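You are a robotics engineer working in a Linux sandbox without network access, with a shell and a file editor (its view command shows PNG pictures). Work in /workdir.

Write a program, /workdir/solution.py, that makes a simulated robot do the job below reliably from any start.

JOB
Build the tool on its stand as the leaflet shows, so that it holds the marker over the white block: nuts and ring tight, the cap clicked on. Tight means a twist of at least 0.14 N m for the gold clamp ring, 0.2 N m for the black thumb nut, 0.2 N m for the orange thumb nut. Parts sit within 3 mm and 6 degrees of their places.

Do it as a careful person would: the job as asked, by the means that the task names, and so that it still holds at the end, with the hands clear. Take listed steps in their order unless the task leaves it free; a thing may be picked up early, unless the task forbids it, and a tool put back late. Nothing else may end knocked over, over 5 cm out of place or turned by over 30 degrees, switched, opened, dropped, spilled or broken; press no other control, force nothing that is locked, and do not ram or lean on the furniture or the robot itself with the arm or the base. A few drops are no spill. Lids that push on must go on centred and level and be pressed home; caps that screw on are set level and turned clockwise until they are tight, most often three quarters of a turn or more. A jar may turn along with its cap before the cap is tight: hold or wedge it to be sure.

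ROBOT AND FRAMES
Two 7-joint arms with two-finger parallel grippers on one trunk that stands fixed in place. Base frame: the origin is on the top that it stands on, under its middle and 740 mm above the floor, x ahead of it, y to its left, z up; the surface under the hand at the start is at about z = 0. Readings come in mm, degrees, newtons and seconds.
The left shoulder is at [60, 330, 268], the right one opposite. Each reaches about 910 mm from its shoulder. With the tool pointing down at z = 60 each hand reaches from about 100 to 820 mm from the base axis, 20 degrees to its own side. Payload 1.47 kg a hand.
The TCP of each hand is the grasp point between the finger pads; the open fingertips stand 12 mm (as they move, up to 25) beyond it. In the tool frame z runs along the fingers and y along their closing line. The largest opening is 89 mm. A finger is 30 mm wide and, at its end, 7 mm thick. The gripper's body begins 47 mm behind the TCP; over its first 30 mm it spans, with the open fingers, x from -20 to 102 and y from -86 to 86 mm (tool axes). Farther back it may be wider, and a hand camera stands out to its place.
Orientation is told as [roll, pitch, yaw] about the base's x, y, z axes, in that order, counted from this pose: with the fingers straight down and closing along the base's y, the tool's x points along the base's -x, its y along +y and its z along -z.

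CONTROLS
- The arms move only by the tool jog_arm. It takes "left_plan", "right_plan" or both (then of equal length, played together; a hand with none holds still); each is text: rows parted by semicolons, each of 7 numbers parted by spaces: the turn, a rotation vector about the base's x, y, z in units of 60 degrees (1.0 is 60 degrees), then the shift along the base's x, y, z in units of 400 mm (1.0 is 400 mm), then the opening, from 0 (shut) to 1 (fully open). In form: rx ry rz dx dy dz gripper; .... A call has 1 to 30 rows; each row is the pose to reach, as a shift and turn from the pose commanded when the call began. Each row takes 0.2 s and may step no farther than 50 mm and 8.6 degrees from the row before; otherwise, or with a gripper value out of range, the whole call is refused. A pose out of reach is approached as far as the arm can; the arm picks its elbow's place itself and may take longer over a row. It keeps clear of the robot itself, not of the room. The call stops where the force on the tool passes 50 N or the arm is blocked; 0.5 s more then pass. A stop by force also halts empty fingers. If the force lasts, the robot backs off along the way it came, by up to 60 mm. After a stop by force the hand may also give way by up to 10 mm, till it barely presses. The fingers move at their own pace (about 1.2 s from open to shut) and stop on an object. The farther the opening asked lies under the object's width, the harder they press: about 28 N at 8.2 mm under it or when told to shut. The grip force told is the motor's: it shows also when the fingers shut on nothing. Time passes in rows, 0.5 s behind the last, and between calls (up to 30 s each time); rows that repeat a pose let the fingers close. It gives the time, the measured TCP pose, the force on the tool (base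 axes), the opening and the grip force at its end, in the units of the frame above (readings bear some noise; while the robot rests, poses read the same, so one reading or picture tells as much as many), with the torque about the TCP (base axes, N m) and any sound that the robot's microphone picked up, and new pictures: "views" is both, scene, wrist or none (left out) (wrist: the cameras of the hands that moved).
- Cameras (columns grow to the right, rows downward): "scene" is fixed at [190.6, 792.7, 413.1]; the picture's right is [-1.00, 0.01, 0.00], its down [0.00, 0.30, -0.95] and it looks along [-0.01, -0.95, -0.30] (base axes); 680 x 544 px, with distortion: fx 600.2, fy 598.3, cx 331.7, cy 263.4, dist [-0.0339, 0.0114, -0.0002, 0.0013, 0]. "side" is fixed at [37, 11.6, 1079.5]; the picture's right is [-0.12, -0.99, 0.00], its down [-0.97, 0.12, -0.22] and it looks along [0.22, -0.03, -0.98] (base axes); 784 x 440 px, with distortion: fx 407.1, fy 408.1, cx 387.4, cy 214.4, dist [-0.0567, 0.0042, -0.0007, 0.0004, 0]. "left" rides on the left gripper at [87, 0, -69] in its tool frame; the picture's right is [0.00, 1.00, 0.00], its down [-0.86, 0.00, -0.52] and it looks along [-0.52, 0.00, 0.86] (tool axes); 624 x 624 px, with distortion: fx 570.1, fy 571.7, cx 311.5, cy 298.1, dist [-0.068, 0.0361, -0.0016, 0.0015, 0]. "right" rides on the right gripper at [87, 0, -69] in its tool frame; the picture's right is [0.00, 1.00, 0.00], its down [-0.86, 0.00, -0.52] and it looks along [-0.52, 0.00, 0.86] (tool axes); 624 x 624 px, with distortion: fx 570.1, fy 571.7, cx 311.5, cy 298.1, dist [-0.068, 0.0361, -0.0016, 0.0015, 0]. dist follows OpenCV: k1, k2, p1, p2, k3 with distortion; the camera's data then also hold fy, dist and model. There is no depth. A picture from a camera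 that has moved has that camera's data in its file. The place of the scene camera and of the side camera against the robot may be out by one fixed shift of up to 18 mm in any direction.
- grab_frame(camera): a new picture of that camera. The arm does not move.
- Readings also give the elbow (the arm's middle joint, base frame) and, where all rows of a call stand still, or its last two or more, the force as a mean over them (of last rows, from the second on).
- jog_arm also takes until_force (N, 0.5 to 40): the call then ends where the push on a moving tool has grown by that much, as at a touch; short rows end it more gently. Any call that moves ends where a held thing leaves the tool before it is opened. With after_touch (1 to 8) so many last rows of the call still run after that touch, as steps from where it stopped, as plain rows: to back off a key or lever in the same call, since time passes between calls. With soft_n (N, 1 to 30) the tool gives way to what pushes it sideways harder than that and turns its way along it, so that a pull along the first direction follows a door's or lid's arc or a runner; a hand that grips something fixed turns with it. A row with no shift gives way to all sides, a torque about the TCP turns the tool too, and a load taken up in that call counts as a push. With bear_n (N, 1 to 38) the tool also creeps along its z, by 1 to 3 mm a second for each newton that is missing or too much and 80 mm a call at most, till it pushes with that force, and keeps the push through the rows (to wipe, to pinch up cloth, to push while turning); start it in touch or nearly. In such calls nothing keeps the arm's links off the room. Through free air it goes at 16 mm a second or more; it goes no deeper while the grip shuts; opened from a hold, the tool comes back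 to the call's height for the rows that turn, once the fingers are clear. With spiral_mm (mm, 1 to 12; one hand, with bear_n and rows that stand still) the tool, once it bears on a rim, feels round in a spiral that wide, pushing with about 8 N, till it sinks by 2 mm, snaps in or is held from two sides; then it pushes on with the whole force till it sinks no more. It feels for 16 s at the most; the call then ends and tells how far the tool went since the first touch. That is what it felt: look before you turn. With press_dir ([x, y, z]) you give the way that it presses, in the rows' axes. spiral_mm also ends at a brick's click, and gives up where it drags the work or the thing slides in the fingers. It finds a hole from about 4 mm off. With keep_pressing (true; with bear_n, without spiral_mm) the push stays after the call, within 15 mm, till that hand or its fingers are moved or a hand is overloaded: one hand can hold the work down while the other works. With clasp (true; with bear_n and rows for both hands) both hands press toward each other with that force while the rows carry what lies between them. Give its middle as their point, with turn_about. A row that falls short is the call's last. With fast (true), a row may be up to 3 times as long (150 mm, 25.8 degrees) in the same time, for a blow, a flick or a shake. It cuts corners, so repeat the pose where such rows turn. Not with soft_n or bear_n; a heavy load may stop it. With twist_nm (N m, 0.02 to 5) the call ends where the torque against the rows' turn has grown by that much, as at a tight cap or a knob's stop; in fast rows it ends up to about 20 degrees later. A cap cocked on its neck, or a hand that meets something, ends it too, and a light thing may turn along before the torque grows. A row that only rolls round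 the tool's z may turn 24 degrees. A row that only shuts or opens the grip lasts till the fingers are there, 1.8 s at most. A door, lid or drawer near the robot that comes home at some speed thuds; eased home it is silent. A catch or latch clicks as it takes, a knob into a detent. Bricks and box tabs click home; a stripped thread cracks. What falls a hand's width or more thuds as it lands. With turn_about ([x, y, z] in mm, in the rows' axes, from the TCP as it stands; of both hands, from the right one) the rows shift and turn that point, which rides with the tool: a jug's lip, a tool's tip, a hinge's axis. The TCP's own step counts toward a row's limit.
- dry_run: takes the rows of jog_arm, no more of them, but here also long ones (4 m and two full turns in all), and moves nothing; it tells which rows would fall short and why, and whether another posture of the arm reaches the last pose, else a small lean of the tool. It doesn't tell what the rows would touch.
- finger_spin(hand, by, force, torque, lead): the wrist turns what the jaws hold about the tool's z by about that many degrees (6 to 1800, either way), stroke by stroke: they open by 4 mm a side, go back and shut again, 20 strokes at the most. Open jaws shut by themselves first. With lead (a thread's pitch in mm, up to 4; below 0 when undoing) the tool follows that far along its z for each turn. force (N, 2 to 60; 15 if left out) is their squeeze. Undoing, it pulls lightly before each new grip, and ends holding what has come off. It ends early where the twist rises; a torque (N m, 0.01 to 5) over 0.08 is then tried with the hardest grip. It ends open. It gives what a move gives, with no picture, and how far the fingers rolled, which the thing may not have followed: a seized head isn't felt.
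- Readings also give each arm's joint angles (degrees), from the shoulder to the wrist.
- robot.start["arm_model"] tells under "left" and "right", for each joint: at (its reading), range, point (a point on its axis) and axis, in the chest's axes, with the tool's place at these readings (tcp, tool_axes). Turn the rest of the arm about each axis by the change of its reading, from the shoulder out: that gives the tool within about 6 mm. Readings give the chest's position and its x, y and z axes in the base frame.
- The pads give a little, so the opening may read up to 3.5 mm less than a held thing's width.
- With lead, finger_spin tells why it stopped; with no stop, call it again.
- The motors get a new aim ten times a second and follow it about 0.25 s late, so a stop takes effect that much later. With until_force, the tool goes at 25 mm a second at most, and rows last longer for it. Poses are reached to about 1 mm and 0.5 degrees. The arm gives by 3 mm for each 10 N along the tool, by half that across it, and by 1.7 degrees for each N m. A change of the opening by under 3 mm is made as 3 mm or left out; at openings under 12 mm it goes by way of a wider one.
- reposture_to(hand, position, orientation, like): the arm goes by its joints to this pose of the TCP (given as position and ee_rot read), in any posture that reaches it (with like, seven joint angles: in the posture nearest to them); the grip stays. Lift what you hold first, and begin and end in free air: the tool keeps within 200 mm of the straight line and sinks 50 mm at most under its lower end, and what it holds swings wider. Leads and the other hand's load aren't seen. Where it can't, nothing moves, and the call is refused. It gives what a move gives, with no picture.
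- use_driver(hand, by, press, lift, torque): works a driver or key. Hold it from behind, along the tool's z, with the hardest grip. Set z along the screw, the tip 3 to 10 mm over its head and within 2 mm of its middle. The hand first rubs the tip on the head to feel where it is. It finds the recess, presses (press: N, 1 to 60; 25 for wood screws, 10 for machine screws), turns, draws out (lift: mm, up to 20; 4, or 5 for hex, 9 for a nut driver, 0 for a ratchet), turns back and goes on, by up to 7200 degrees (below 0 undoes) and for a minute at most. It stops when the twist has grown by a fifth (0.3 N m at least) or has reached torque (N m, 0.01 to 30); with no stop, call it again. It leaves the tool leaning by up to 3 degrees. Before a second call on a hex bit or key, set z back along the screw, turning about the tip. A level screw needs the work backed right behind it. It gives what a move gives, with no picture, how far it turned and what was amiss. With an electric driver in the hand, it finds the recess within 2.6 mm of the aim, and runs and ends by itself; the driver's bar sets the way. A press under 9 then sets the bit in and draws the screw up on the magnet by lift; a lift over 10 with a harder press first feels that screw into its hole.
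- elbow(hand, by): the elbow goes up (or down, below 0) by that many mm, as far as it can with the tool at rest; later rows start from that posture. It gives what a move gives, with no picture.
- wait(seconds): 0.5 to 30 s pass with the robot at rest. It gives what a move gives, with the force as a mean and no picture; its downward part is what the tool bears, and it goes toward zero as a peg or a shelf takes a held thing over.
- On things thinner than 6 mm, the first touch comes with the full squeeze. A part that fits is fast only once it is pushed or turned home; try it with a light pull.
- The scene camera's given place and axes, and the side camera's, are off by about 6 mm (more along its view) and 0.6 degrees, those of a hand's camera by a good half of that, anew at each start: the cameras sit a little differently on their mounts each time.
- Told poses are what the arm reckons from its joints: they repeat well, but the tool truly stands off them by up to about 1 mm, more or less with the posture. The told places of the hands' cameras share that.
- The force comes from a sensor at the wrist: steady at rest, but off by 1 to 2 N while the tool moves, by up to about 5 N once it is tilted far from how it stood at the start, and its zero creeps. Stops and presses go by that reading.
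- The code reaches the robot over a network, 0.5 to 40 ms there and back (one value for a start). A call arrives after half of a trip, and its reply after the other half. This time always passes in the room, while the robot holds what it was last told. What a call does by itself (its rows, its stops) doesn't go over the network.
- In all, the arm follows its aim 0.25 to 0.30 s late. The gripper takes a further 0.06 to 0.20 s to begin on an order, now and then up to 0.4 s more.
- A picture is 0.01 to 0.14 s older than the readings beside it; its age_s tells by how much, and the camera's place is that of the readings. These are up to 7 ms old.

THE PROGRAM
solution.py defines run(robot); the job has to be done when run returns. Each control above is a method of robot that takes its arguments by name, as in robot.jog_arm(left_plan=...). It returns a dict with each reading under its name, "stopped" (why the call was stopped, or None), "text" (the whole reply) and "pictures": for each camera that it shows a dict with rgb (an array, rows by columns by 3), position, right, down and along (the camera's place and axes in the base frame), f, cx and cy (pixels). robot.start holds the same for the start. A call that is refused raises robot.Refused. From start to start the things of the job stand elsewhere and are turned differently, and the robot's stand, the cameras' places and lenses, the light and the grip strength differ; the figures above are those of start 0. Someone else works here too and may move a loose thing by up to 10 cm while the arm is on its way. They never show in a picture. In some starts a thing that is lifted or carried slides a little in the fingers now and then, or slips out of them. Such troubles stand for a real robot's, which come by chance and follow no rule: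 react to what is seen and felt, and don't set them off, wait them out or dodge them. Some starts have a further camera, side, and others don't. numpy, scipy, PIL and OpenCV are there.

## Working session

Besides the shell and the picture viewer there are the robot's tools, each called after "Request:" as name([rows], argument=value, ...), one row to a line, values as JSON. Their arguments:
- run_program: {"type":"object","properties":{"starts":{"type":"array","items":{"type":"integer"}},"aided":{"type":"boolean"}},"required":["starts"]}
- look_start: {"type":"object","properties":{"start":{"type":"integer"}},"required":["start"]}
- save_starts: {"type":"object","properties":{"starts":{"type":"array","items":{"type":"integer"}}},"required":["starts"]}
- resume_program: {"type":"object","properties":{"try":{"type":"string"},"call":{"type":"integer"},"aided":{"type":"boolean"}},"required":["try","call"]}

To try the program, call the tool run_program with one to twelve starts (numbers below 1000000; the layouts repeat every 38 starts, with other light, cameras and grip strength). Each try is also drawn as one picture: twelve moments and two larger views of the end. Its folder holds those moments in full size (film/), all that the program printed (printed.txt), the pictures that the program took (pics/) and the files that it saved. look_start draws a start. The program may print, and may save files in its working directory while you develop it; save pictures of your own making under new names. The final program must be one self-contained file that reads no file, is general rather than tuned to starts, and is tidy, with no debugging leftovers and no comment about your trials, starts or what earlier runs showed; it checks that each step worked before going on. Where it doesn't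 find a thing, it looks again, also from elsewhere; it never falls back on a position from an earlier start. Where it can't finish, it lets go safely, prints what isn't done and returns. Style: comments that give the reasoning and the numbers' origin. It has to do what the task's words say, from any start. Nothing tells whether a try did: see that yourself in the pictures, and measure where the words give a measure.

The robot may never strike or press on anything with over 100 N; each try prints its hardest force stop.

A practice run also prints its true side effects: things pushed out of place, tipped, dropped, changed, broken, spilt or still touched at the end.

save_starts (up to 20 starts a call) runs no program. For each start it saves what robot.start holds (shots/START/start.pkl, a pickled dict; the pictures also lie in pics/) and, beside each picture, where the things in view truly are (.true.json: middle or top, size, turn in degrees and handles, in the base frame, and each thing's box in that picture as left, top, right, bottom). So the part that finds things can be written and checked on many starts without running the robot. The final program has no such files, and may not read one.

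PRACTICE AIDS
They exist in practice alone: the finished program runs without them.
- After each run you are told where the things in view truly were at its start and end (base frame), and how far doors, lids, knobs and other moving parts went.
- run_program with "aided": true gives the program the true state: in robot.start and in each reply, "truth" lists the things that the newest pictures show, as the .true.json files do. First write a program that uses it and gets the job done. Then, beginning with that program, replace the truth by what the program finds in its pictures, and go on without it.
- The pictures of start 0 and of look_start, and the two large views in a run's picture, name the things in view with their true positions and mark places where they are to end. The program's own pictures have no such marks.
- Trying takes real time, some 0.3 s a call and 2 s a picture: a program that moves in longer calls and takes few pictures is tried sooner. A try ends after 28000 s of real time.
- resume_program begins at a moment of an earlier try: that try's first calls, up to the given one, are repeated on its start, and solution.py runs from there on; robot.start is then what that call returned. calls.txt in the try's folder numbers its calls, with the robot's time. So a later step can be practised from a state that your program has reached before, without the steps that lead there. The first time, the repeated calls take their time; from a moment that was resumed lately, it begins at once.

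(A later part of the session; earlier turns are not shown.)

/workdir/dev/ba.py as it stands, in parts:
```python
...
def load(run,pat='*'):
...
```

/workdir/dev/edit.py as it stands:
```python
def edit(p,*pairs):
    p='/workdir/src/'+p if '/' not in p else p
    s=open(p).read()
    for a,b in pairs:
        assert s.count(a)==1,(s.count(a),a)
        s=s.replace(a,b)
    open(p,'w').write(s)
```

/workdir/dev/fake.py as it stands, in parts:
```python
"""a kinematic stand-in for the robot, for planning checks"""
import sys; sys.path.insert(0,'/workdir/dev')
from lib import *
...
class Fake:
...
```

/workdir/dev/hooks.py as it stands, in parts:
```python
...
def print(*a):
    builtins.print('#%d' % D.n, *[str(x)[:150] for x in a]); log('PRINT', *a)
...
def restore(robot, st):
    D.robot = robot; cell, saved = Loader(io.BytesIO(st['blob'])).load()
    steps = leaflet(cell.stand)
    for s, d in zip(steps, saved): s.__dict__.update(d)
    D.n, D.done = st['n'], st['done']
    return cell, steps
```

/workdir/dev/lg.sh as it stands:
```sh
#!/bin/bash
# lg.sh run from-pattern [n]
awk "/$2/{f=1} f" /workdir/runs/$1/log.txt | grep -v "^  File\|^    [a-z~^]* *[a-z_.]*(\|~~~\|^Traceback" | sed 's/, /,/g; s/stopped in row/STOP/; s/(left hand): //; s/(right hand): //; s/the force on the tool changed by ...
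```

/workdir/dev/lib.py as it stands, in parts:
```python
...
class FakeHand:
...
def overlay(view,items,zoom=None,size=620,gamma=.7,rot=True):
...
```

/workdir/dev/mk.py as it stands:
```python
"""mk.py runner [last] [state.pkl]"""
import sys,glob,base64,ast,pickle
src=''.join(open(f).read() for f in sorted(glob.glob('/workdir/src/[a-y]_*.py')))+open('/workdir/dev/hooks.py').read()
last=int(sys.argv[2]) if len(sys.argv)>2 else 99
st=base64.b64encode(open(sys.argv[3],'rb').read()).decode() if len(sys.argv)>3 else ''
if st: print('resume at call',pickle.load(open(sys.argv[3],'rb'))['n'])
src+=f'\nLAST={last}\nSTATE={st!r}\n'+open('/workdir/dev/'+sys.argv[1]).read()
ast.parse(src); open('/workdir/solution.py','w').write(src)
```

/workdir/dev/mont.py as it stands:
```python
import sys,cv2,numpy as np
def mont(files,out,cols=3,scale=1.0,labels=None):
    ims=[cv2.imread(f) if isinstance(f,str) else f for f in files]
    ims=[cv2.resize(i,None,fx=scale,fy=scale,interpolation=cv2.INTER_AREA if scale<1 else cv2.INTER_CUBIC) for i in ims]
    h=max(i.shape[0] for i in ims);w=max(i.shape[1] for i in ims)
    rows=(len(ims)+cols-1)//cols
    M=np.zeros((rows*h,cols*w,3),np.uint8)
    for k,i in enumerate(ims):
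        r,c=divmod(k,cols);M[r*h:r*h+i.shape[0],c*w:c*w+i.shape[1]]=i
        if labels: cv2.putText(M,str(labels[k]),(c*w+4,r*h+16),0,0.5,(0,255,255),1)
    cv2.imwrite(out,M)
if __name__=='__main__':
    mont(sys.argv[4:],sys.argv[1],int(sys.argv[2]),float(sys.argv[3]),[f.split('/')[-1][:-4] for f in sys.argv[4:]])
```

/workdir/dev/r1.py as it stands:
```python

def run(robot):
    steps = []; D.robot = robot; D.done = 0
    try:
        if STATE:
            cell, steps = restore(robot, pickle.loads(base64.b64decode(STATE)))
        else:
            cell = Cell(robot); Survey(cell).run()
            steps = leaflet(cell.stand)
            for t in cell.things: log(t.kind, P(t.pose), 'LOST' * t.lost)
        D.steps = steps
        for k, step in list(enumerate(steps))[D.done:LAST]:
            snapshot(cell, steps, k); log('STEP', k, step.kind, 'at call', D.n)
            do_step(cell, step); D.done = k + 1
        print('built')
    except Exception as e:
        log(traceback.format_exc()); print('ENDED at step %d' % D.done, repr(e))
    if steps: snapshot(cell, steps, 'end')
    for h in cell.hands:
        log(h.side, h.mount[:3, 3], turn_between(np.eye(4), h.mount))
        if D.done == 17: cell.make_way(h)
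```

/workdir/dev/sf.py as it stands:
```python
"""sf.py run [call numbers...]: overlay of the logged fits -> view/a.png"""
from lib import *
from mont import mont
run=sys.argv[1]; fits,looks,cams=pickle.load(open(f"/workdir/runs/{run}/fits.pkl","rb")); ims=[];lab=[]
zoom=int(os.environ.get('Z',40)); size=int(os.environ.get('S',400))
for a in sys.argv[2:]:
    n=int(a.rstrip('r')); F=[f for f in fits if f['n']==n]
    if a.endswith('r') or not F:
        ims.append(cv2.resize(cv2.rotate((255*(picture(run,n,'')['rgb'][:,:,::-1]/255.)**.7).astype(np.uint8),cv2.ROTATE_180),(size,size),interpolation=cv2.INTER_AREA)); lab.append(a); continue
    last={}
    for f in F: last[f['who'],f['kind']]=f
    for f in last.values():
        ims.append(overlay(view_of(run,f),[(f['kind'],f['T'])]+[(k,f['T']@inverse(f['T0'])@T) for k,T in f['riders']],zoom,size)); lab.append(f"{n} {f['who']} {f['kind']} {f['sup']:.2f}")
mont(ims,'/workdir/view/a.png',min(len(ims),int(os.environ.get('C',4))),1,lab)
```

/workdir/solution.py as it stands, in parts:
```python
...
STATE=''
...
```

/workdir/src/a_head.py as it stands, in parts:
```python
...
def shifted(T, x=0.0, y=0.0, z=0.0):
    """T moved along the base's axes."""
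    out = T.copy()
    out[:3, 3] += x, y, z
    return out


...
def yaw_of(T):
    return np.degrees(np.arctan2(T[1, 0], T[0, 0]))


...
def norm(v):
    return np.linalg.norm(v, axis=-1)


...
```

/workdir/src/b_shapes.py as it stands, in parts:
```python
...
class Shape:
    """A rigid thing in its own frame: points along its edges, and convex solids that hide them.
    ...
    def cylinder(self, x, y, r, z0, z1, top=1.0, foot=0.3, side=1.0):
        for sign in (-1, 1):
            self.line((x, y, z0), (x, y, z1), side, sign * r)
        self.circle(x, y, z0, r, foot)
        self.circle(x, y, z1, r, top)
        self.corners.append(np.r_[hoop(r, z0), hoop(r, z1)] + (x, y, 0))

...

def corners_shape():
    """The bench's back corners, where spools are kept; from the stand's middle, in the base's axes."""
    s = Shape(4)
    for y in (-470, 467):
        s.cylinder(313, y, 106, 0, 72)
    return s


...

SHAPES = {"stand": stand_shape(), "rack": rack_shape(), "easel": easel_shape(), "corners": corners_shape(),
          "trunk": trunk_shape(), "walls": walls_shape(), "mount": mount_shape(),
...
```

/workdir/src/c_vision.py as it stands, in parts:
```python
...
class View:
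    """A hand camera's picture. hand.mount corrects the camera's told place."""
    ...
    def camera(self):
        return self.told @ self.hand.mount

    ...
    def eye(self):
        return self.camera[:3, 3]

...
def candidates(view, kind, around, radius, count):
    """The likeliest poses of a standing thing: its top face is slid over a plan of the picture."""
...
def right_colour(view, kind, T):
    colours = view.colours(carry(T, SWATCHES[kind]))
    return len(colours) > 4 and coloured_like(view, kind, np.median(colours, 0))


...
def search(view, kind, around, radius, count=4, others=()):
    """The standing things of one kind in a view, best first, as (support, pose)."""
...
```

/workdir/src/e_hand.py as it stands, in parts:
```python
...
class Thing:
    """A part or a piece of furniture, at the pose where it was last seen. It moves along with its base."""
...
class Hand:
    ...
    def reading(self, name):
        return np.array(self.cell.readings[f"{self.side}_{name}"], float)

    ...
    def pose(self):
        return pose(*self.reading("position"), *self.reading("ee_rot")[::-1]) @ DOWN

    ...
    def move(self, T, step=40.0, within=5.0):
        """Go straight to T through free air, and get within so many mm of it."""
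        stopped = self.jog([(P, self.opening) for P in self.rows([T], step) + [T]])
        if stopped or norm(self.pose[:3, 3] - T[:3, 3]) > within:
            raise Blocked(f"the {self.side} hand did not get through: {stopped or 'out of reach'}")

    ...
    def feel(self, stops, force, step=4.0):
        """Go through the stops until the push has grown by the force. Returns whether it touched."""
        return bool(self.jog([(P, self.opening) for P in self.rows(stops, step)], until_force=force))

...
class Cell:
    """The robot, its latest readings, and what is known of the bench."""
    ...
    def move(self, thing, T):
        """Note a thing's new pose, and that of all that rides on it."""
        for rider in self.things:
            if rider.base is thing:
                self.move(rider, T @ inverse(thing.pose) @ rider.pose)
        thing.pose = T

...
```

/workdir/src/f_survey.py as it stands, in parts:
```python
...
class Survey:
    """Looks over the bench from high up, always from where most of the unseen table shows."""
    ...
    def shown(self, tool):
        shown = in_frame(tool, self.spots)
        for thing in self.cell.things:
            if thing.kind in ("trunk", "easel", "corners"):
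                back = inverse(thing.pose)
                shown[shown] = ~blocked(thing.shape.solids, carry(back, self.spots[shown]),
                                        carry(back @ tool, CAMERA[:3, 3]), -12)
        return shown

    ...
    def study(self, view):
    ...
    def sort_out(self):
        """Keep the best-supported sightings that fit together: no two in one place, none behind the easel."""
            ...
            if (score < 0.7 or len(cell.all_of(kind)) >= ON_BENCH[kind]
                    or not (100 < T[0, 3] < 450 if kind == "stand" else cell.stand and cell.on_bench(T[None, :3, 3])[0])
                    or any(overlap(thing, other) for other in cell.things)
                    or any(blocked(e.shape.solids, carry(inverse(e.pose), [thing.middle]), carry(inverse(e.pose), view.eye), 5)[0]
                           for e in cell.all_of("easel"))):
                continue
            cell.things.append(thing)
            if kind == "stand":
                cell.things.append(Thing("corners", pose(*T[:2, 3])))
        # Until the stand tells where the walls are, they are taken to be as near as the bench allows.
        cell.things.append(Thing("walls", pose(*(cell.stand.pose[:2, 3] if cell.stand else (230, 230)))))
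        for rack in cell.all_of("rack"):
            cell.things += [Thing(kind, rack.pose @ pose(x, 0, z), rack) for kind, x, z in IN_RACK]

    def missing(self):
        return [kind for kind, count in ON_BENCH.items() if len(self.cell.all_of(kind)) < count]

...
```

```bash
cd /workdir; cat > dev/sv.py <<'EOF'
"""sv.py run kind: search one kind in all survey pictures"""
from lib import *
from mont import mont
np.set_printoptions(precision=1,suppress=True,linewidth=200)
def pics(run):
    out=[]
    for f in sorted(glob.glob(f'/workdir/runs/{run}/pics/*.json'),key=lambda f:int(os.path.basename(f).split('_')[0])):
        if os.path.basename(f).startswith('000'): continue
        p=json.load(open(f)); p['rgb']=cv2.imread(f[:-5]+'.png')[:,:,::-1].copy(); out.append((os.path.basename(f)[:-5],p))
    return out
if __name__=='__main__':
    ims=[];lab=[]
    for name,p in pics(sys.argv[1])[:int(os.environ.get('N',24))]:
        v=View(p,FakeHand(),88.8); ahead = v.eye[:2] + 250 * v.camera[:2, 2] / norm(v.camera[:2, 2])
        r=search(v,sys.argv[2],ahead,330); c=candidates(v,sys.argv[2],ahead,330,4)
        print(name,[(round(float(s),2),T[:2,3].round().tolist(),round(yaw_of(T))) for s,T in r],'cand',[(t[0][:2,3].round().tolist(),bool(right_colour(v,sys.argv[2],t[0]))) for t in c])
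        ims.append(overlay(v,[(sys.argv[2],T) for s,T in r[:1]],None,260)); lab.append(name)
    mont(ims,'/workdir/view/a.png',6,1,lab)
EOF
python dev/sv.py 024_start10 easel; diff <(sed -n '/^def ends_on_table/,/^def search/p;/^def search/,/return sorted/p' src_v1/c_vision.py) <(sed -n '/^def ends_on_table/,/^def search/p;/^def search/,/return sorted/p' src/c_vision.py); grep -n easel runs/020_start10/log.txt runs/01[5-9]_start10/log.txt | head -3
```

```text
007_left [] cand [([97.0, 138.0], False), ([100.0, 159.0], False), ([367.0, -21.0], False), ([370.0, 15.0], False)]
009_left [(0.47, [104.0, 577.0], 2)] cand [([107.0, 478.0], True)]
014_right [(0.0, [345.0, -164.0], 0), (0.0, [345.0, -170.0], 0)] cand [([345.0, -212.0], True), ([345.0, -317.0], False), ([345.0, -242.0], True), ([222.0, -272.0], False)]
017_right [] cand [([395.0, -561.0], True), ([395.0, -585.0], False), ([395.0, -423.0], False), ([395.0, -450.0], False)]
019_right [(1.0, [507.0, -284.0], 5), (1.0, [507.0, -284.0], 5), (1.0, [507.0, -284.0], 5), (1.0, [507.0, -284.0], 5)] cand [([509.0, -290.0], True), ([506.0, -266.0], True), ([512.0, -317.0], True), ([503.0, -236.0], True)]
023_right [] cand [([395.0, -594.0], False), ([395.0, -567.0], False), ([395.0, -417.0], False), ([395.0, -456.0], True)]
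026_right [(0.15, [-57.0, -879.0], -1), (0.13, [-50.0, -846.0], 2)] cand [([-54.0, -651.0], True), ([-54.0, -600.0], True), ([-78.0, -777.0], True), ([177.0, -495.0], False)]
030_right [(0.54, [228.0, -322.0], 1)] cand [([228.0, -254.0], True), ([228.0, -218.0], True), ([228.0, -281.0], True), ([228.0, -230.0], False)]
038_left [(0.0, [350.0, -210.0], 0), (0.0, [350.0, -205.0], 0)] cand [([350.0, -210.0], True), ([350.0, -321.0], False), ([350.0, -309.0], True), ([350.0, -297.0], True)]
046_right [(1.0, [230.0, -313.0], 0), (1.0, [230.0, -313.0], 0), (1.0, [230.0, -318.0], 0), (1.0, [230.0, -318.0], 0)] cand [([231.0, -177.0], True), ([231.0, -189.0], True), ([231.0, -213.0], True), ([231.0, -201.0], True)]
054_left [] cand [([749.0, 129.0], True), ([749.0, 153.0], True), ([770.0, 153.0], True), ([497.0, 84.0], False)]
057_left [(0.72, [-50.0, 357.0], 1), (0.47, [-50.0, 373.0], 0), (0.34, [-50.0, 479.0], -1)] cand [([-50.0, 244.0], True), ([-50.0, 172.0], True), ([-50.0, 160.0], True), ([-50.0, 148.0], True)]
059_left [] cand [([747.0, 176.0], True), ([747.0, 188.0], True), ([771.0, 203.0], True), ([522.0, 338.0], False)]
062_left [(0.91, [523.0, 615.0], 0)] cand [([524.0, 614.0], True), ([758.0, 287.0], True), ([761.0, 263.0], True), ([767.0, 209.0], True)]
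067_right [(1.0, [506.0, -281.0], 5), (1.0, [507.0, -282.0], 5), (0.99, [507.0, -284.0], 5), (0.99, [506.0, -279.0], 5)] cand [([506.0, -277.0], True), ([509.0, -304.0], True), ([503.0, -250.0], True), ([512.0, -331.0], True)]
069_right [(0.0, [-54.0, -687.0], 0), (0.0, [-54.0, -687.0], 0), (0.0, [-54.0, -683.0], 0), (0.0, [-82.0, -653.0], 9)] cand [([-54.0, -711.0], True), ([-54.0, -735.0], True), ([-54.0, -723.0], True), ([-75.0, -693.0], True)]
072_right [(0.22, [226.0, -217.0], 0), (0.22, [226.0, -217.0], 0), (0.2, [226.0, -217.0], 1), (0.18, [225.0, -213.0], 1)] cand [([226.0, -213.0], True), ([226.0, -201.0], True), ([226.0, -288.0], True), ([226.0, -249.0], True)]
074_right [] cand [([395.0, -593.0], False), ([395.0, -581.0], True), ([395.0, -566.0], True), ([395.0, -407.0], False)]
079_left [(0.0, [-56.0, -48.0], 0), (0.0, [-20.0, 28.0], 9), (0.0, [-26.0, 46.0], 7)] cand [([-56.0, 112.0], True), ([-38.0, 139.0], False), ([-41.0, 154.0], True), ([-44.0, 181.0], True)]
082_left [] cand [([750.0, 128.0], True), ([774.0, 152.0], True), ([495.0, 101.0], False), ([498.0, 83.0], False)]
087_right [(0.99, [503.0, -275.0], 5), (0.99, [503.0, -275.0], 5)] cand [([502.0, -264.0], True), ([505.0, -288.0], True), ([346.0, -201.0], False), ([346.0, -318.0], False)]
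089_right [(0.0, [-54.0, -687.0], 0), (0.0, [-54.0, -687.0], 0), (0.0, [-54.0, -683.0], 0), (0.0, [-77.0, -686.0], 7)] cand [([-54.0, -711.0], True), ([-54.0, -735.0], True), ([-54.0, -723.0], True), ([-75.0, -702.0], True)]
092_right [(0.0, [225.0, -215.0], 0)] cand [([345.0, -210.0], False), ([345.0, -291.0], True), ([345.0, -315.0], False), ([225.0, -207.0], True)]
095_right [] cand [([395.0, -594.0], False), ([395.0, -582.0], False), ([395.0, -417.0], False), ([395.0, -456.0], True)]
runs/017_start10/log.txt:26:easel [ 503.79 -284.86    0.  ] 5.06
```

```bash
cd /workdir; grep -n "corners\"" src/*; cat > /tmp/ed.py <<'EOF'
import sys; sys.path.insert(0,'/workdir/dev')
from edit import edit
edit('b_shapes.py',('''def corners_shape():
    """The bench's back corners, where spools are kept; from the stand's middle, in the base's axes."""
    s = Shape(4)
    for y in (-470, 467):
        s.cylinder(313, y, 106, 0, 72)
    return s
''','''CORNERS = ((313, -470), (313, 467))     # from the stand's middle, in the base's axes


def corner_shape():
    """The room in a back corner of the bench where a spool may be kept."""
    s = Shape(4)
    s.cylinder(0, 0, 106, 0, 72)
    return s
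'''),('"corners": corners_shape()','"corner": corner_shape()'))
edit('f_survey.py',('("trunk", "easel", "corners")','("trunk", "easel", "corner")'),
('''                cell.things.append(Thing("corners", pose(*T[:2, 3])))''','''                cell.things += [Thing("corner", pose(*(T[:2, 3] + corner))) for corner in CORNERS]'''))
EOF
python /tmp/ed.py; cat > dev/sv2.py <<'EOF'
"""offline survey from a run's pictures"""
from sv import *
from fake import Fake
run=sys.argv[1]; i=int(run.split('start')[1]); cell=Cell(Fake(i)); S=Survey(cell); S.sort_out()
for name,p in pics(run)[:int(os.environ.get('N',10))]: S.study(View(p,cell.hands['right' in name],88.8))
for t in cell.things: print(t.kind,t.pose[:3,3],round(yaw_of(t.pose)),end='; ')
print(S.missing())
EOF
python dev/sv2.py 024_start10
```

```text
src/b_shapes.py:307:SHAPES = {"stand": stand_shape(), "rack": rack_shape(), "easel": easel_shape(), "corners": corners_shape(),
src/f_survey.py:114:            if thing.kind in ("trunk", "easel", "corners"):
src/f_survey.py:174:                cell.things.append(Thing("corners", pose(*T[:2, 3])))
trunk [0. 0. 0.] 0; stand [ 289.16 -263.53    0.  ] -90; corner [ 602.16 -733.53    0.  ] 0; corner [602.16 203.47   0.  ] 0; easel [ 503.91 -285.17    0.  ] 5; rack [ 423.42 -505.84   -0.  ] -91; orange nut [  94.78 -118.     -0.  ] -9; ring [ 290.43 -461.81    0.  ] -5; black nut [410.59 -10.01  -0.  ] 9; carriage [ 416.93 -293.69    0.  ] -76; mount [ 148.44 -471.51   -0.  ] 51; post [256.62 -49.56   0.  ] 7; post [ 439.72 -214.01    0.  ] 84; black nut [105.8   16.16  -0.  ] 1; body [267.41 102.71  -0.  ] -1; plate [ 583.41 -559.48    0.  ] 74; block [ 334.64 -728.03   -0.  ] -67; walls [ 289.16 -263.53    0.  ] 0; rod [ 424.45 -410.84    4.  ] -91; rod [ 424.01 -450.84    4.  ] -91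; spring [ 423.63 -485.84   20.  ] -91; spring [ 423.25 -520.83   20.  ] -91; cap [ 422.87 -555.83   20.  ] -91; marker [ 422.44 -595.83   23.  ] -91; []
```

```bash
cd /workdir; python dev/mk.py r1.py 99
```

```text
(no output)
```

Request:
run_program(starts=[10])

```text
start 10: the program ran to its end; ended at 1356 s after 714 calls; force stops 0; side effects: none; picture: runs/025_start10/film.png
truly, at the start (base frame, mm): block mount middle [149.0, -474.0, 17.0], turned 52.0 degrees; white sample block middle [337.0, -728.0, 21.0], turned -67.0 degrees; profile post middle [258.0, -51.0, 38.0], turned -83.0 degrees; profile post middle [441.0, -215.0, 38.0], turned 174.0 degrees; tool body middle [268.0, 102.0, 54.0], turned -1.0 degrees; guide rod middle [425.0, -413.0, 52.0], turned -90.0 degrees; coil spring middle [426.0, -487.0, 37.0], turned -90.0 degrees; guide rod middle [425.0, -453.0, 52.0], turned -90.0 degrees; coil spring middle [426.0, -522.0, 37.0], turned -90.0 degrees; marker carriage middle [418.0, -294.0, 18.0], turned -76.0 degrees; green spring plate middle [587.0, -559.0, 6.0], turned 74.0 degrees; tracing marker middle [425.0, -597.0, 84.0], turned -90.0 degrees; black thumb nut middle [107.0, 14.0, 8.0], turned -14.0 degrees; black thumb nut middle [411.0, -11.0, 8.0], turned -3.0 degrees; orange thumb nut middle [96.0, -120.0, 8.0], turned -167.0 degrees; gold clamp ring middle [292.0, -463.0, 8.0], turned 19.0 degrees
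truly, at the end (base frame, mm): block mount middle [290.0, -350.0, 29.0], turned -90.0 degrees; white sample block middle [289.0, -350.0, 57.0], turned -90.0 degrees; profile post middle [289.0, -205.0, 49.0], turned 180.0 degrees; profile post middle [289.0, -151.0, 49.0], turned 180.0 degrees; tool body middle [289.0, -234.0, 141.0], turned -91.0 degrees; guide rod middle [303.0, -313.0, 138.0], turned -45.0 degrees; guide rod middle [275.0, -313.0, 138.0], turned -73.0 degrees; coil spring middle [302.0, -312.0, 158.0], turned 120.0 degrees; marker carriage middle [289.0, -338.0, 129.0], turned -91.0 degrees; green spring plate middle [289.0, -303.0, 182.0], turned -91.0 degrees; tracing marker middle [424.0, -596.0, 84.0], turned -90.0 degrees; black thumb nut middle [290.0, -205.0, 108.0], turned 139.0 degrees; black thumb nut middle [290.0, -150.0, 108.0], turned -170.0 degrees; orange thumb nut middle [289.0, -292.0, 196.0], turned 87.0 degrees; gold clamp ring middle [292.0, -463.0, 8.0], turned 19.0 degrees; red pen cap middle [424.0, -558.0, 45.0], turned -90.0 degrees
#50 the mount is not where it was
#59 found mount [203.6 -504.8 0.0 y52.5 t0.0]
#524 the carriage does not go in
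#630 jog_arm was refused: row 9 steps farther than a row can; nothing moved
#639 jog_arm was refused: row 9 steps farther than a row can; nothing moved
#648 jog_arm was refused: row 9 steps farther than a row can; nothing moved
#657 jog_arm was refused: row 9 steps farther than a row can; nothing moved
#666 jog_arm was refused: row 9 steps farther than a row can; nothing moved
#675 jog_arm was refused: row 9 steps farther than a row can; nothing moved
#684 jog_arm was refused: row 9 steps farther than a row can; nothing moved
#693 jog_arm was refused: row 9 steps farther than a row can; nothing moved
#702 jog_arm was refused: row 9 steps farther than a row can; nothing moved
#712 jog_arm was refused: row 9 steps farther than a row can; nothing moved
#714 ENDED at step 13 Trouble('the orange nut could not be put on')
```

```bash
cd /workdir; grep -n "STEP\|PLAN\|PRINT\|FOUND" runs/025_start10/log.txt | cut -c1-200; W=200 dev/lg.sh 025_start10 "STEP 9" 75
```

```text
68:STEP 0 mount at call 43
69:  PLAN mount cost 7.1 (3.7s) right pick 3.1 pitch -30 graze False open 72 thing [148.6 -473.0 -0.0 y50.8 t0.0] spot [180.0 -644.2 0.0 y90.0 t0.0]
80:PRINT the mount is not where it was
95:  FOUND mount [203.6 -504.8 0.0 y52.5 t0.0] middle [ 203.62 -504.84   16.6 ] 
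96:  PLAN mount cost 5.5 (4.1s) right pick 1.5 pitch -15 graze False open 72 thing [203.6 -504.8 0.0 y52.5 t0.0] spot [180.0 -644.2 0.0 y60.0 t0.0]
123:  PLAN mount cost 4.6 (0.9s) right pick 0.0 pitch 0 graze False open 72 thing [180.4 -643.9 0.0 y60.0 t0.0] spot None
163:STEP 1 block at call 97
164:  PLAN block cost 2.4 (0.1s) right pick 0.0 pitch 0 graze False open 70 thing [335.5 -728.2 0.0 y-67.1 t0.0] spot None
201:STEP 2 post at call 118
202:  PLAN post cost 0.1 (0.5s) left pick 0.0 pitch 0 graze False open 41 thing [439.3 -214.0 0.0 y84.0 t0.0] spot None
238:STEP 3 post at call 139
239:  PLAN post cost 0.2 (0.3s) right pick 0.0 pitch 0 graze False open 41 thing [256.8 -50.6 0.0 y7.2 t0.0] spot None
275:STEP 4 body at call 160
276:  PLAN body cost 0.0 (0.1s) right pick 0.0 pitch 0 graze False open 34 thing [268.1 101.6 0.0 y-0.8 t0.0] spot None
307:STEP 5 black nut at call 176
308:  PLAN black nut cost 0.6 (1.1s) right pick 0.0 pitch 0 graze False open 42 thing [410.8 -10.5 -0.0 y9.0 t0.0] spot None
384:STEP 6 black nut at call 235
385:  PLAN black nut cost 7.2 (2.7s) right pick 3.2 pitch -30 graze False open 42 thing [107.0 15.1 -0.0 y3.8 t0.0] spot [320.0 -4.3 0.0 y-120.0 t0.0]
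416:  PLAN black nut cost 1.2 (0.7s) right pick 0.0 pitch 0 graze False open 42 thing [320.6 -3.9 0.0 y-120.0 t0.0] spot None
640:STEP 7 rod at call 453
641:  PLAN rod cost 0.5 (0.8s) right pick 0.0 pitch 0 graze False open 22 thing [424.6 -450.8 4.0 y-90.5 t0.0] spot None
671:STEP 8 rod at call 474
672:  PLAN rod cost 0.8 (0.5s) right pick 0.0 pitch 0 graze False open 22 thing [425.5 -411.0 4.0 y-90.5 t0.0] spot None
702:STEP 9 carriage at call 495
703:  PLAN carriage cost 0.8 (0.1s) right pick 0.1 pitch 0 graze False open 64 thing [416.9 -294.0 0.0 y-75.5 t0.0] spot None
765:PRINT the carriage does not go in
781:  PLAN carriage cost 0.8 (0.1s) right pick 0.1 pitch 0 graze False open 64 thing [416.5 -293.4 0.0 y-75.7 t0.0] spot None
815:STEP 10 spring at call 550
816:  PLAN spring cost 1.0 (0.9s) right pick 0.3 pitch 0 graze False open 26 thing [424.0 -485.9 20.0 y-90.2 t0.0] spot None
840:STEP 11 spring at call 564
841:  PLAN spring cost 1.2 (0.5s) right pick 0.3 pitch 0 graze False open 26 thing [423.4 -520.9 20.0 y-89.9 t0.0] spot None
865:STEP 12 plate at call 578
866:  PLAN plate cost 2.5 (0.1s) right pick 2.2 pitch 0 graze False open 64 thing [584.6 -558.9 0.0 y74.0 t0.0] spot None
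917:STEP 13 orange nut at call 604
918:  PLAN orange nut cost 4.5 (0.6s) right pick 3.8 pitch 0 graze False open 42 thing [94.9 -119.4 -0.0 y-8.0 t0.0] spot None
956:PRINT jog_arm was refused: row 9 steps farther than a row can; nothing moved
970:PRINT jog_arm was refused: row 9 steps farther than a row can; nothing moved
984:PRINT jog_arm was refused: row 9 steps farther than a row can; nothing moved
998:PRINT jog_arm was refused: row 9 steps farther than a row can; nothing moved
1012:PRINT jog_arm was refused: row 9 steps farther than a row can; nothing moved
1026:PRINT jog_arm was refused: row 9 steps farther than a row can; nothing moved
1040:PRINT jog_arm was refused: row 9 steps farther than a row can; nothing moved
1054:PRINT jog_arm was refused: row 9 steps farther than a row can; nothing moved
1068:PRINT jog_arm was refused: row 9 steps farther than a row can; nothing moved
1083:PRINT jog_arm was refused: row 9 steps farther than a row can; nothing moved
1095:PRINT ENDED at step 13 Trouble('the orange nut could not be put on')
STEP 9 carriage at call 495
  PLAN carriage cost 0.8 (0.1s) right pick 0.1 pitch 0 graze False open 64 thing [416.9 -294.0 0.0 y-75.5 t0.0] spot None
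  #496 t902/965 jog r 2  [300.9,-312.6,265.3] [0.1,0.0,-150.7] F [-0.3,0.9,-1.1] M [-0.13,-0.05,-0.01] w 63.7 0.1
  #497 t905/966 rep r 1  [411.7,-273.7,155.8] [0.0,-0.2,104.5] F [-0.3,0.8,-0.7] M [-0.12,-0.05,0.0] w 63.7 0.0
  #498 look right
    fit relocate carriage sup 0.81 d [-0.13  0.35 -0.  ] [ 0.   -0.   -0.09]
  #499 t906/968 jog r 4  [411.6,-273.9,62.1] [0.0,-0.2,104.5] F [-0.5,0.8,-0.7] M [-0.12,-0.08,0.0] w 63.7 0.1
  #500 look right
    fit relocate carriage sup 0.88 d [-0.39  0.01  0.  ] [ 0.    0.   -0.08]
  #501 t908/969 jog r 2  [411.6,-273.7,62.3] [-0.1,-0.2,104.5] F [-0.5,0.6,-0.7] M [-0.1,-0.07,0.0] w 63.7 0.0
  #502 t909/970 jog r 6 {'until_force': 8} [411.4,-273.6,41.2] [0.0,-0.2,104.5] F [-0.4,0.6,-0.8] M [-0.1,-0.06,0.0] w 63.7 0.1
  #503 t911/971 jog r 2  [411.4,-273.6,41.4] [-0.1,-0.2,104.5] F [-0.2,0.9,-0.7] M [-0.16,-0.06,0.01] w 48.0 27.2
  #504 look right
    fit take carriage sup 0.77 d [ 0.5  -1.75 -0.  ] [-0.   -0.    0.39]
    fit take carriage sup 0.84 d [-0.2  -0.02  0.23] [ 0.04  0.11 -0.07]
  #505 t913/974 jog r 6  [411.3,-273.7,156.5] [-0.1,-0.2,104.5] F [0.1,0.7,-1.9] M [-0.1,-0.01,0.0] w 48.0 27.6
 > install carriage
  #506 t915/976 jog r 3  [411.2,-273.6,196.6] [-0.1,-0.2,104.5] F [-0.3,0.9,-2.1] M [-0.13,-0.06,0.0] w 48.0 27.5
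  #507 t916/977 rep r 1  [287.0,-315.3,266.7] [0.2,-0.2,89.1] F [0.2,0.8,-1.6] M [-0.12,0.02,0.0] w 48.0 27.6
  #508 look right
    fit <genexpr> carriage sup 0.89 d [-0.    0.23 -0.26] [ 0.21  0.06 -0.08]
    fit <genexpr> carriage sup 0.30 d [-0.    0.18 -0.41] [ 0.1  -0.06 -0.04]
    fit <genexpr> carriage sup 0.41 d [-0.02  0.16 -0.18] [ 0.06 -0.17  0.02]
    fit measure_hold carriage sup 0.89 d [-0.09  0.    0.1 ] [-0.01 -0.08  0.  ]
    fit measure_work stand sup 0.95 d [0.87 0.28 0.  ] [ 0.   -0.    0.08]
    fit measure_work body sup 0.82 d [-0.01  0.02 -0.  ] [ 0.   -0.   -0.01]
 > lower carriage
  #509 t917/979 jog r 2  [287.7,-315.3,237.6] [-0.3,0.0,89.1] F [-0.1,1.0,-1.7] M [-0.16,-0.02,-0.01] w 48.0 27.1
  #510 t920/981 jog r 19 {'until_force': 6} [288.8,-315.3,227.2] [-0.2,0.0,89.1] F [-0.5,0.7,0.0] M [-0.13,-0.02,0.0] w 48.0 27.1 STOP 10 force
  #511 look right
    fit <genexpr> carriage sup 0.87 d [-0.03  0.05 -0.06] [ 0.06 -0.01 -0.04]
    fit <genexpr> carriage sup 0.26 d [0.01 0.01 0.13] [-0.02 -0.02 -0.  ]
    fit <genexpr> carriage sup 0.40 d [-0.01  0.    0.08] [ 0.02 -0.06  0.01]
    fit measure_hold carriage sup 0.87 d [-0.02  0.    0.02] [ 0.   -0.02 -0.  ]
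  #512 t937/1008 jog r 2 {'bear_n': 10,'spiral_mm': 4} [289.4,-314.1,226.9] [-0.6,-0.1,88.9] F [-0.6,0.9,5.9] M [-0.16,-0.2,-0.02] w 48.0 27.8 the right tool went since the first touch: [0.7,0.5,0.0]
  #513 t938/1010 jog r 13 {'until_force': 6} [289.7,-313.9,227.0] [-0.3,0.3,89.5] F [-0.5,0.7,0.1] M [-0.11,-0.1,0.0] w 48.0 28.4 STOP 4 force
  #514 look right
    fit <genexpr> carriage sup 0.85 d [0.   0.02 0.06] [-0.01 -0.12 -0.02]
    fit <genexpr> carriage sup 0.25 d [ 0.04 -0.01  0.06] [-0.07 -0.04 -0.03]
    fit <genexpr> carriage sup 0.38 d [ 0.04 -0.02  0.21] [ 0.03 -0.13 -0.  ]
    fit measure_hold carriage sup 0.85 d [-0.01 -0.    0.01] [ 0.01 -0.    0.  ]
  #515 t956/1035 jog r 2 {'bear_n': 10,'spiral_mm': 5} [284.2,-311.9,226.8] [-0.4,0.3,89.5] F [1.2,-0.3,5.7] M [-0.16,-0.22,-0.01] w 48.0 27.7 the right tool went since the first touch: [-5.1,2.6,-0.1
  #516 t957/1037 jog r 13 {'until_force': 6} [284.3,-311.4,227.2] [0.3,0.0,89.6] F [-0.2,0.7,0.2] M [-0.11,-0.06,0.0] w 48.0 27.6 STOP 3 force
  #517 look right
    fit <genexpr> carriage sup 0.89 d [0.03 0.   0.01] [ 0.01 -0.1   0.07]
    fit <genexpr> carriage sup 0.27 d [ 0.03 -0.01 -0.08] [-0.12 -0.15  0.13]
    fit <genexpr> carriage sup 0.41 d [ 0.01 -0.03  0.17] [ 0.03 -0.19  0.15]
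    fit measure_hold carriage sup 0.89 d [-0. -0. -0.] [ 0.01 -0.   -0.  ]
  #518 t974/1062 jog r 2 {'bear_n': 10,'spiral_mm': 6} [277.8,-319.4,226.9] [0.2,-0.2,89.1] F [0.9,0.4,6.5] M [-0.1,-0.13,-0.02] w 48.0 27.8 the right tool went since the first touch: [-5.9,-7.8,-0.2]
  #519 t976/1064 jog r 13 {'until_force': 6} [277.1,-319.1,227.3] [0.2,0.2,89.1] F [-0.4,1.0,0.0] M [-0.13,-0.06,0.0] w 48.0 27.3 STOP 4 force
  #520 look right
    fit <genexpr> carriage sup 0.42 d [-0.01 -0.08  0.64] [-0.58 -0.16 -0.09]
    fit <genexpr> carriage sup 0.22 d [ 0.09 -0.09  0.35] [-0.29 -0.56 -0.06]
    fit <genexpr> carriage sup 0.24 d [ 0.07 -0.09 -0.08] [ 0.03 -0.34  0.  ]
    fit measure_hold carriage sup 0.48 d [ 0.21 -0.01 -0.19] [0.06 1.1  0.06]
  #521 t993/1090 jog r 2 {'bear_n': 10,'spiral_mm': 7} [270.4,-317.7,227.1] [0.1,0.0,89.2] F [1.4,0.5,6.1] M [-0.06,-0.13,-0.02] w 48.0 27.9 the right tool went since the first touch: [-6.6,1.3,-0.1]
  #522 t994/1092 jog r 14 {'until_force': 6} [270.5,-318.6,227.3] [0.3,-1.6,89.7] F [0.3,0.7,-0.3] M [-0.1,0.01,0.0] w 48.0 27.3 STOP 4 force
  #523 look right
    fit <genexpr> carriage sup 0.67 d [-0.04 -0.17  0.73] [-1.16  0.14  0.  ]
    fit <genexpr> carriage sup 0.36 d [-0.05 -0.14 -0.42] [-0.39 -0.24  0.08]
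    fit <genexpr> carriage sup 0.30 d [-0.07 -0.2   0.31] [0.02 0.01 0.06]
    fit measure_hold carriage sup 0.88 d [-0.14  0.03 -0.23] [0.06 0.87 0.01]
  #524 t1012/1118 jog r 2 {'bear_n': 10,'spiral_mm': 8} [263.6,-316.9,226.9] [0.4,-1.5,89.6] F [1.4,0.4,5.5] M [-0.08,-0.2,-0.02] w 48.0 28.0 the right tool went since the first touch: [-6.3,1.7,-0.1]
PRINT the carriage does not go in
 > recover
  #525 t1013/1120 jog r 3  [262.4,-317.0,262.5] [1.0,-1.5,89.6] F [-0.3,0.8,-2.1] M [-0.11,-0.06,0.0] w 48.0 27.5
 > set_down
  #526 t1015/1122 rep r 1  [413.3,-280.3,236.0] [0.3,-3.7,104.5] F [-0.3,1.0,-1.9] M [-0.15,-0.04,0.0] w 48.0 27.7
  #527 t1017/1124 jog r 4  [414.4,-280.0,156.5] [0.3,-3.7,104.4] F [-0.2,0.8,-2.1] M [-0.12,-0.03,0.0] w 48.0 27.9
  #528 look right
    fit <genexpr> carriage sup 0.90 d [-0.01 -0.06  0.08] [-0.02  0.05 -0.03]
    fit <genexpr> carriage sup 0.33 d [-0.01 -0.06 -0.16] [ 0.   -0.   -0.04]
    fit <genexpr> carriage sup 0.41 d [-0.02 -0.06  0.3 ] [ 0.19  0.02 -0.  ]
    fit measure_hold carriage sup 0.90 d [ 0.02  0.   -0.02] [-0.    0.01 -0.  ]
  #529 t1019/1126 jog r 3  [411.4,-275.1,87.0] [0.3,-3.7,104.5] F [-0.6,0.8,-1.9] M [-0.12,-0.08,0.0] w 48.0 27.9
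```

```bash
cd /workdir; sed -n '775,815p' runs/025_start10/log.txt | grep -v genexpr | cut -c1-180; S=420 C=4 python dev/sf.py 025_start10 500 504 508 511
```

```text
    fit measure_hold carriage sup 0.90 d [ 0.02  0.   -0.02] [-0.    0.01 -0.  ]
  #529 t1019/1126 jog r 3  [411.4, -275.1, 87.0] [0.3, -3.7, 104.5] F [-0.6, 0.8, -1.9] M [-0.12, -0.08, 0.0] w 48.0 27.9
  #530 t1021/1129 jog r 10 {'until_force': 6} [411.4, -273.2, 47.3] [0.3, -3.7, 104.5] F [-0.3, 0.9, -2.0] M [-0.11, -0.04, 0.0] w 48.0 28.1
  #531 t1024/1131 jog r 11 {'until_force': 3} [411.4, -273.0, 40.6] [0.3, -3.8, 104.4] F [-0.6, 0.6, -0.8] M [-0.05, -0.06, 0.01] w 48.0 27.3 stopped in row 9 (right hand): the for
  #532 t1025/1132 jog r 2  [411.4, -273.0, 40.6] [0.3, -3.8, 104.4] F [-0.5, 0.6, -0.8] M [-0.09, -0.07, 0.0] w 63.7 0.0
  #533 t1027/1133 jog r 6  [414.0, -280.5, 156.4] [0.3, -3.8, 104.4] F [-0.2, 0.7, -1.1] M [-0.1, -0.03, 0.01] w 63.7 0.0
  PLAN carriage cost 0.8 (0.1s) right pick 0.1 pitch 0 graze False open 64 thing [416.5 -293.4 0.0 y-75.7 t0.0] spot None
  #534 t1031/1135 rep r 1  [411.7, -273.4, 155.7] [0.0, 0.1, -75.7] F [-0.3, 0.7, -0.8] M [-0.11, -0.05, 0.0] w 63.7 0.0
  #535 look right
    fit relocate carriage sup 0.91 d [-0.96  0.16 -0.  ] [-0.    0.   -0.01]
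  #536 t1032/1136 jog r 4  [409.8, -272.5, 62.0] [0.0, 0.1, -75.8] F [-0.5, 0.7, -0.7] M [-0.1, -0.09, 0.01] w 63.7 0.1
  #537 look right
    fit relocate carriage sup 0.93 d [ 0.38 -0.41  0.  ] [0.   0.   0.09]
  #538 t1034/1138 jog r 2  [411.1, -273.0, 61.9] [0.0, 0.1, -75.8] F [-0.5, 0.4, -0.8] M [-0.07, -0.09, 0.01] w 63.7 0.2
  #539 t1035/1139 jog r 6 {'until_force': 8} [410.7, -273.3, 40.7] [0.0, 0.1, -75.8] F [-0.2, 0.8, -0.7] M [-0.14, -0.04, 0.0] w 63.7 0.1
  #540 t1037/1140 jog r 2  [410.6, -273.4, 40.8] [0.0, 0.2, -75.8] F [-0.5, 0.7, -0.5] M [-0.1, -0.06, 0.01] w 48.0 28.0
  #541 look right
    fit take carriage sup 0.79 d [-0.17  0.52 -0.  ] [ 0.   -0.    0.19]
    fit take carriage sup 0.88 d [-0.37  0.11  0.23] [-0.1  -0.18  0.06]
  #542 t1039/1143 jog r 6  [410.9, -273.3, 156.3] [0.0, 0.2, -75.8] F [-0.2, 0.4, -2.2] M [-0.06, -0.04, -0.01] w 48.0 28.0
 > install carriage
  #543 t1041/1145 jog r 3  [410.2, -273.4, 196.4] [0.0, 0.2, -75.8] F [-0.3, 0.6, -1.9] M [-0.09, -0.05, 0.0] w 48.0 27.5
  #544 t1042/1146 rep r 1  [287.7, -317.0, 266.3] [0.2, 0.3, -90.9] F [-0.4, 0.7, -2.0] M [-0.1, -0.06, 0.0] w 48.0 27.9
  #545 look right
    fit measure_hold carriage sup 0.89 d [-0.17  0.01  0.1 ] [ 0.   -0.08  0.02]
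    fit measure_work stand sup 0.78 d [-0.74 -0.65 -0.  ] [ 0.   -0.    0.04]
    fit measure_work body sup 0.72 d [-0.02  0.01 -0.  ] [-0.01  0.04  0.07]
 > lower carriage
  #546 t1043/1148 jog r 2  [287.4, -318.1, 236.4] [0.1, 0.1, -90.9] F [-0.3, 0.8, -2.0] M [-0.13, -0.05, 0.0] w 48.0 27.8
  #547 t1050/1156 jog r 19 {'until_force': 6} [288.0, -317.6, 151.9] [0.1, 0.1, -90.9] F [-0.5, 0.6, -0.6] M [-0.08, 0.02, 0.0] w 48.0 28.5 stopped in row 19 (right hand): the forc
  #548 t1051/1157 jog r 2  [287.9, -317.6, 151.9] [0.1, 0.1, -90.9] F [0.0, 0.7, -1.1] M [-0.12, -0.01, 0.0] w 55.7 0.1
  #549 t1053/1158 jog r 7  [287.5, -317.6, 286.4] [0.0, 0.1, -90.9] F [-0.3, 0.6, -0.9] M [-0.11, -0.06, 0.0] w 55.7 0.0
 > check carriage
  #550 look right
    fit measure_work stand sup 0.77 d [ 0.02  0.06 -0.  ] [ 0.   -0.01 -0.18]
    fit measure_work body sup 0.64 d [-0.31 -0.04 -0.  ] [-0.01  0.01  0.46]
    fit sits carriage sup 0.89 d [-0.66 -0.33 -0.54] [-0.5   0.27 -0.77]
STEP 10 spring at call 550
```

View /workdir/view/a.png

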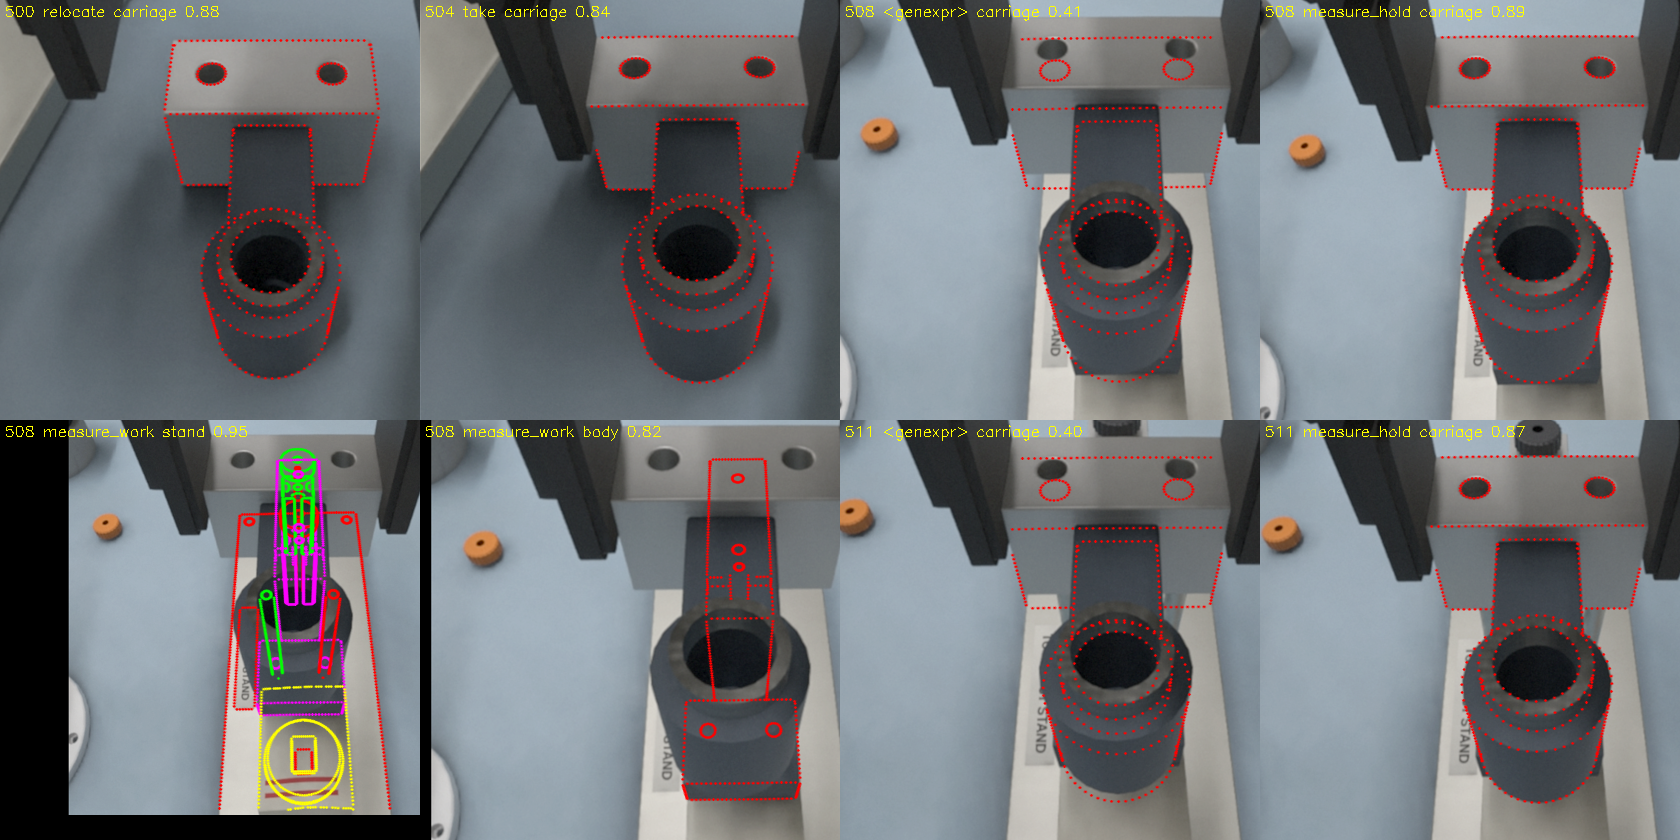

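```bash
cd /workdir; sed -n '507,511p' runs/025_start10/calls.txt | cut -c1-150; cat > dev/e9.py <<'EOF'

def run(robot):
    cell, steps = restore(robot, pickle.loads(base64.b64decode(STATE)))
    cell.readings = robot.start; h = cell.hands[1]; h.aim = h.pose; h.opening = 0; A = h.pose.copy(); A[:2, 3] = 288.0, -315.3
    for dx, dy in [(0, 0), (0, -1), (0, -2), (0, -3), (0, -4), (0, 1), (0, 2), (-1, -2), (1, -2), (-2, -2), (2, -2)]:
        B = shifted(A, dx, dy); h.move(B)
        h.feel([shifted(B, z=-7 - 1.25 * k) for k in range(10)], 6, step=40)
        builtins.print(dx, dy, h.pose[:3, 3], h.reading('force'), h.reading('torque'))
        h.move(shifted(h.pose, z=A[2, 3] - h.pose[2, 3]))
EOF
python dev/mk.py e9.py 99 runs/025_start10/state_9.pkl
```

```text
507 916.0 s reposture_to
508 916.0 s grab_frame
509 917.2 s jog_arm
510 919.6 s jog_arm
511 919.7 s grab_frame
resume at call 495
```

Request:
resume_program(try="025_start10", call=509)

```text
start 10: the program ran to its end; ended at 963 s after 33 calls; force stops 0; side effects: ts carriage is still touched; picture: runs/026_start10/film.png
truly, at the start (base frame, mm): block mount middle [149.0, -474.0, 17.0], turned 52.0 degrees; white sample block middle [337.0, -728.0, 21.0], turned -67.0 degrees; profile post middle [258.0, -51.0, 38.0], turned -83.0 degrees; profile post middle [441.0, -215.0, 38.0], turned 174.0 degrees; tool body middle [268.0, 102.0, 54.0], turned -1.0 degrees; guide rod middle [425.0, -413.0, 52.0], turned -90.0 degrees; coil spring middle [426.0, -487.0, 37.0], turned -90.0 degrees; guide rod middle [425.0, -453.0, 52.0], turned -90.0 degrees; coil spring middle [426.0, -522.0, 37.0], turned -90.0 degrees; marker carriage middle [418.0, -294.0, 18.0], turned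 -76.0 degrees; green spring plate middle [587.0, -559.0, 6.0], turned 74.0 degrees; tracing marker middle [425.0, -597.0, 84.0], turned -90.0 degrees; black thumb nut middle [107.0, 14.0, 8.0], turned -14.0 degrees; black thumb nut middle [411.0, -11.0, 8.0], turned -3.0 degrees; orange thumb nut middle [96.0, -120.0, 8.0], turned -167.0 degrees; gold clamp ring middle [292.0, -463.0, 8.0], turned 19.0 degrees
truly, at the end (base frame, mm): block mount middle [290.0, -350.0, 29.0], turned -90.0 degrees; white sample block middle [289.0, -350.0, 57.0], turned -90.0 degrees; profile post middle [289.0, -205.0, 49.0], turned 180.0 degrees; profile post middle [289.0, -151.0, 49.0], turned 180.0 degrees; tool body middle [290.0, -234.0, 141.0], turned -91.0 degrees; guide rod middle [303.0, -313.0, 138.0], turned -46.0 degrees; coil spring middle [425.0, -487.0, 37.0], turned -90.0 degrees; guide rod middle [275.0, -313.0, 138.0], turned -90.0 degrees; coil spring middle [425.0, -522.0, 37.0], turned -90.0 degrees; marker carriage middle [289.0, -340.0, 214.0], turned -91.0 degrees; green spring plate middle [587.0, -559.0, 6.0], turned 74.0 degrees; tracing marker middle [425.0, -596.0, 84.0], turned -90.0 degrees; black thumb nut middle [290.0, -205.0, 108.0], turned 139.0 degrees; black thumb nut middle [290.0, -150.0, 108.0], turned -171.0 degrees; orange thumb nut middle [96.0, -120.0, 8.0], turned -167.0 degrees; gold clamp ring middle [292.0, -463.0, 8.0], turned 19.0 degrees
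0 0 [ 289.  -314.5  227.2] [-0.6  0.7  0. ] [-0.12 -0.07  0.  ]
0 -1 [ 287.6 -316.6  227.2] [-0.3  1.  -0.2] [-0.13 -0.06  0.  ]
0 -2 [ 288.3 -317.5  227.1] [-0.1  0.4  0. ] [-0.06 -0.04  0.  ]
0 -3 [ 287.4 -318.5  227.4] [-0.3  1.  -0.2] [-0.12 -0.04  0.  ]
0 -4 [ 289.  -319.3  227.3] [-0.5  0.6  0. ] [-0.08 -0.05 -0.01]
0 1 [ 287.9 -314.   227.3] [-0.3  0.7 -0.4] [-0.12 -0.02  0.  ]
0 2 [ 287.7 -313.5  227.5] [-0.1  1.  -0.2] [-0.15  0.    0.  ]
-1 -2 [ 287.  -317.3  227. ] [-0.6  0.9 -0.5] [-0.12 -0.07  0.  ]
1 -2 [ 288.9 -317.7  227.2] [-0.6  0.8 -0.6] [-0.12 -0.09  0.  ]
-2 -2 [ 285.9 -316.7  227.4] [-0.3  1.  -0.7] [-0.14 -0.04  0.  ]
2 -2 [ 289.8 -317.4  219. ] [ 0.   0.9 -1.9] [-0.13  0.    0.  ]
```

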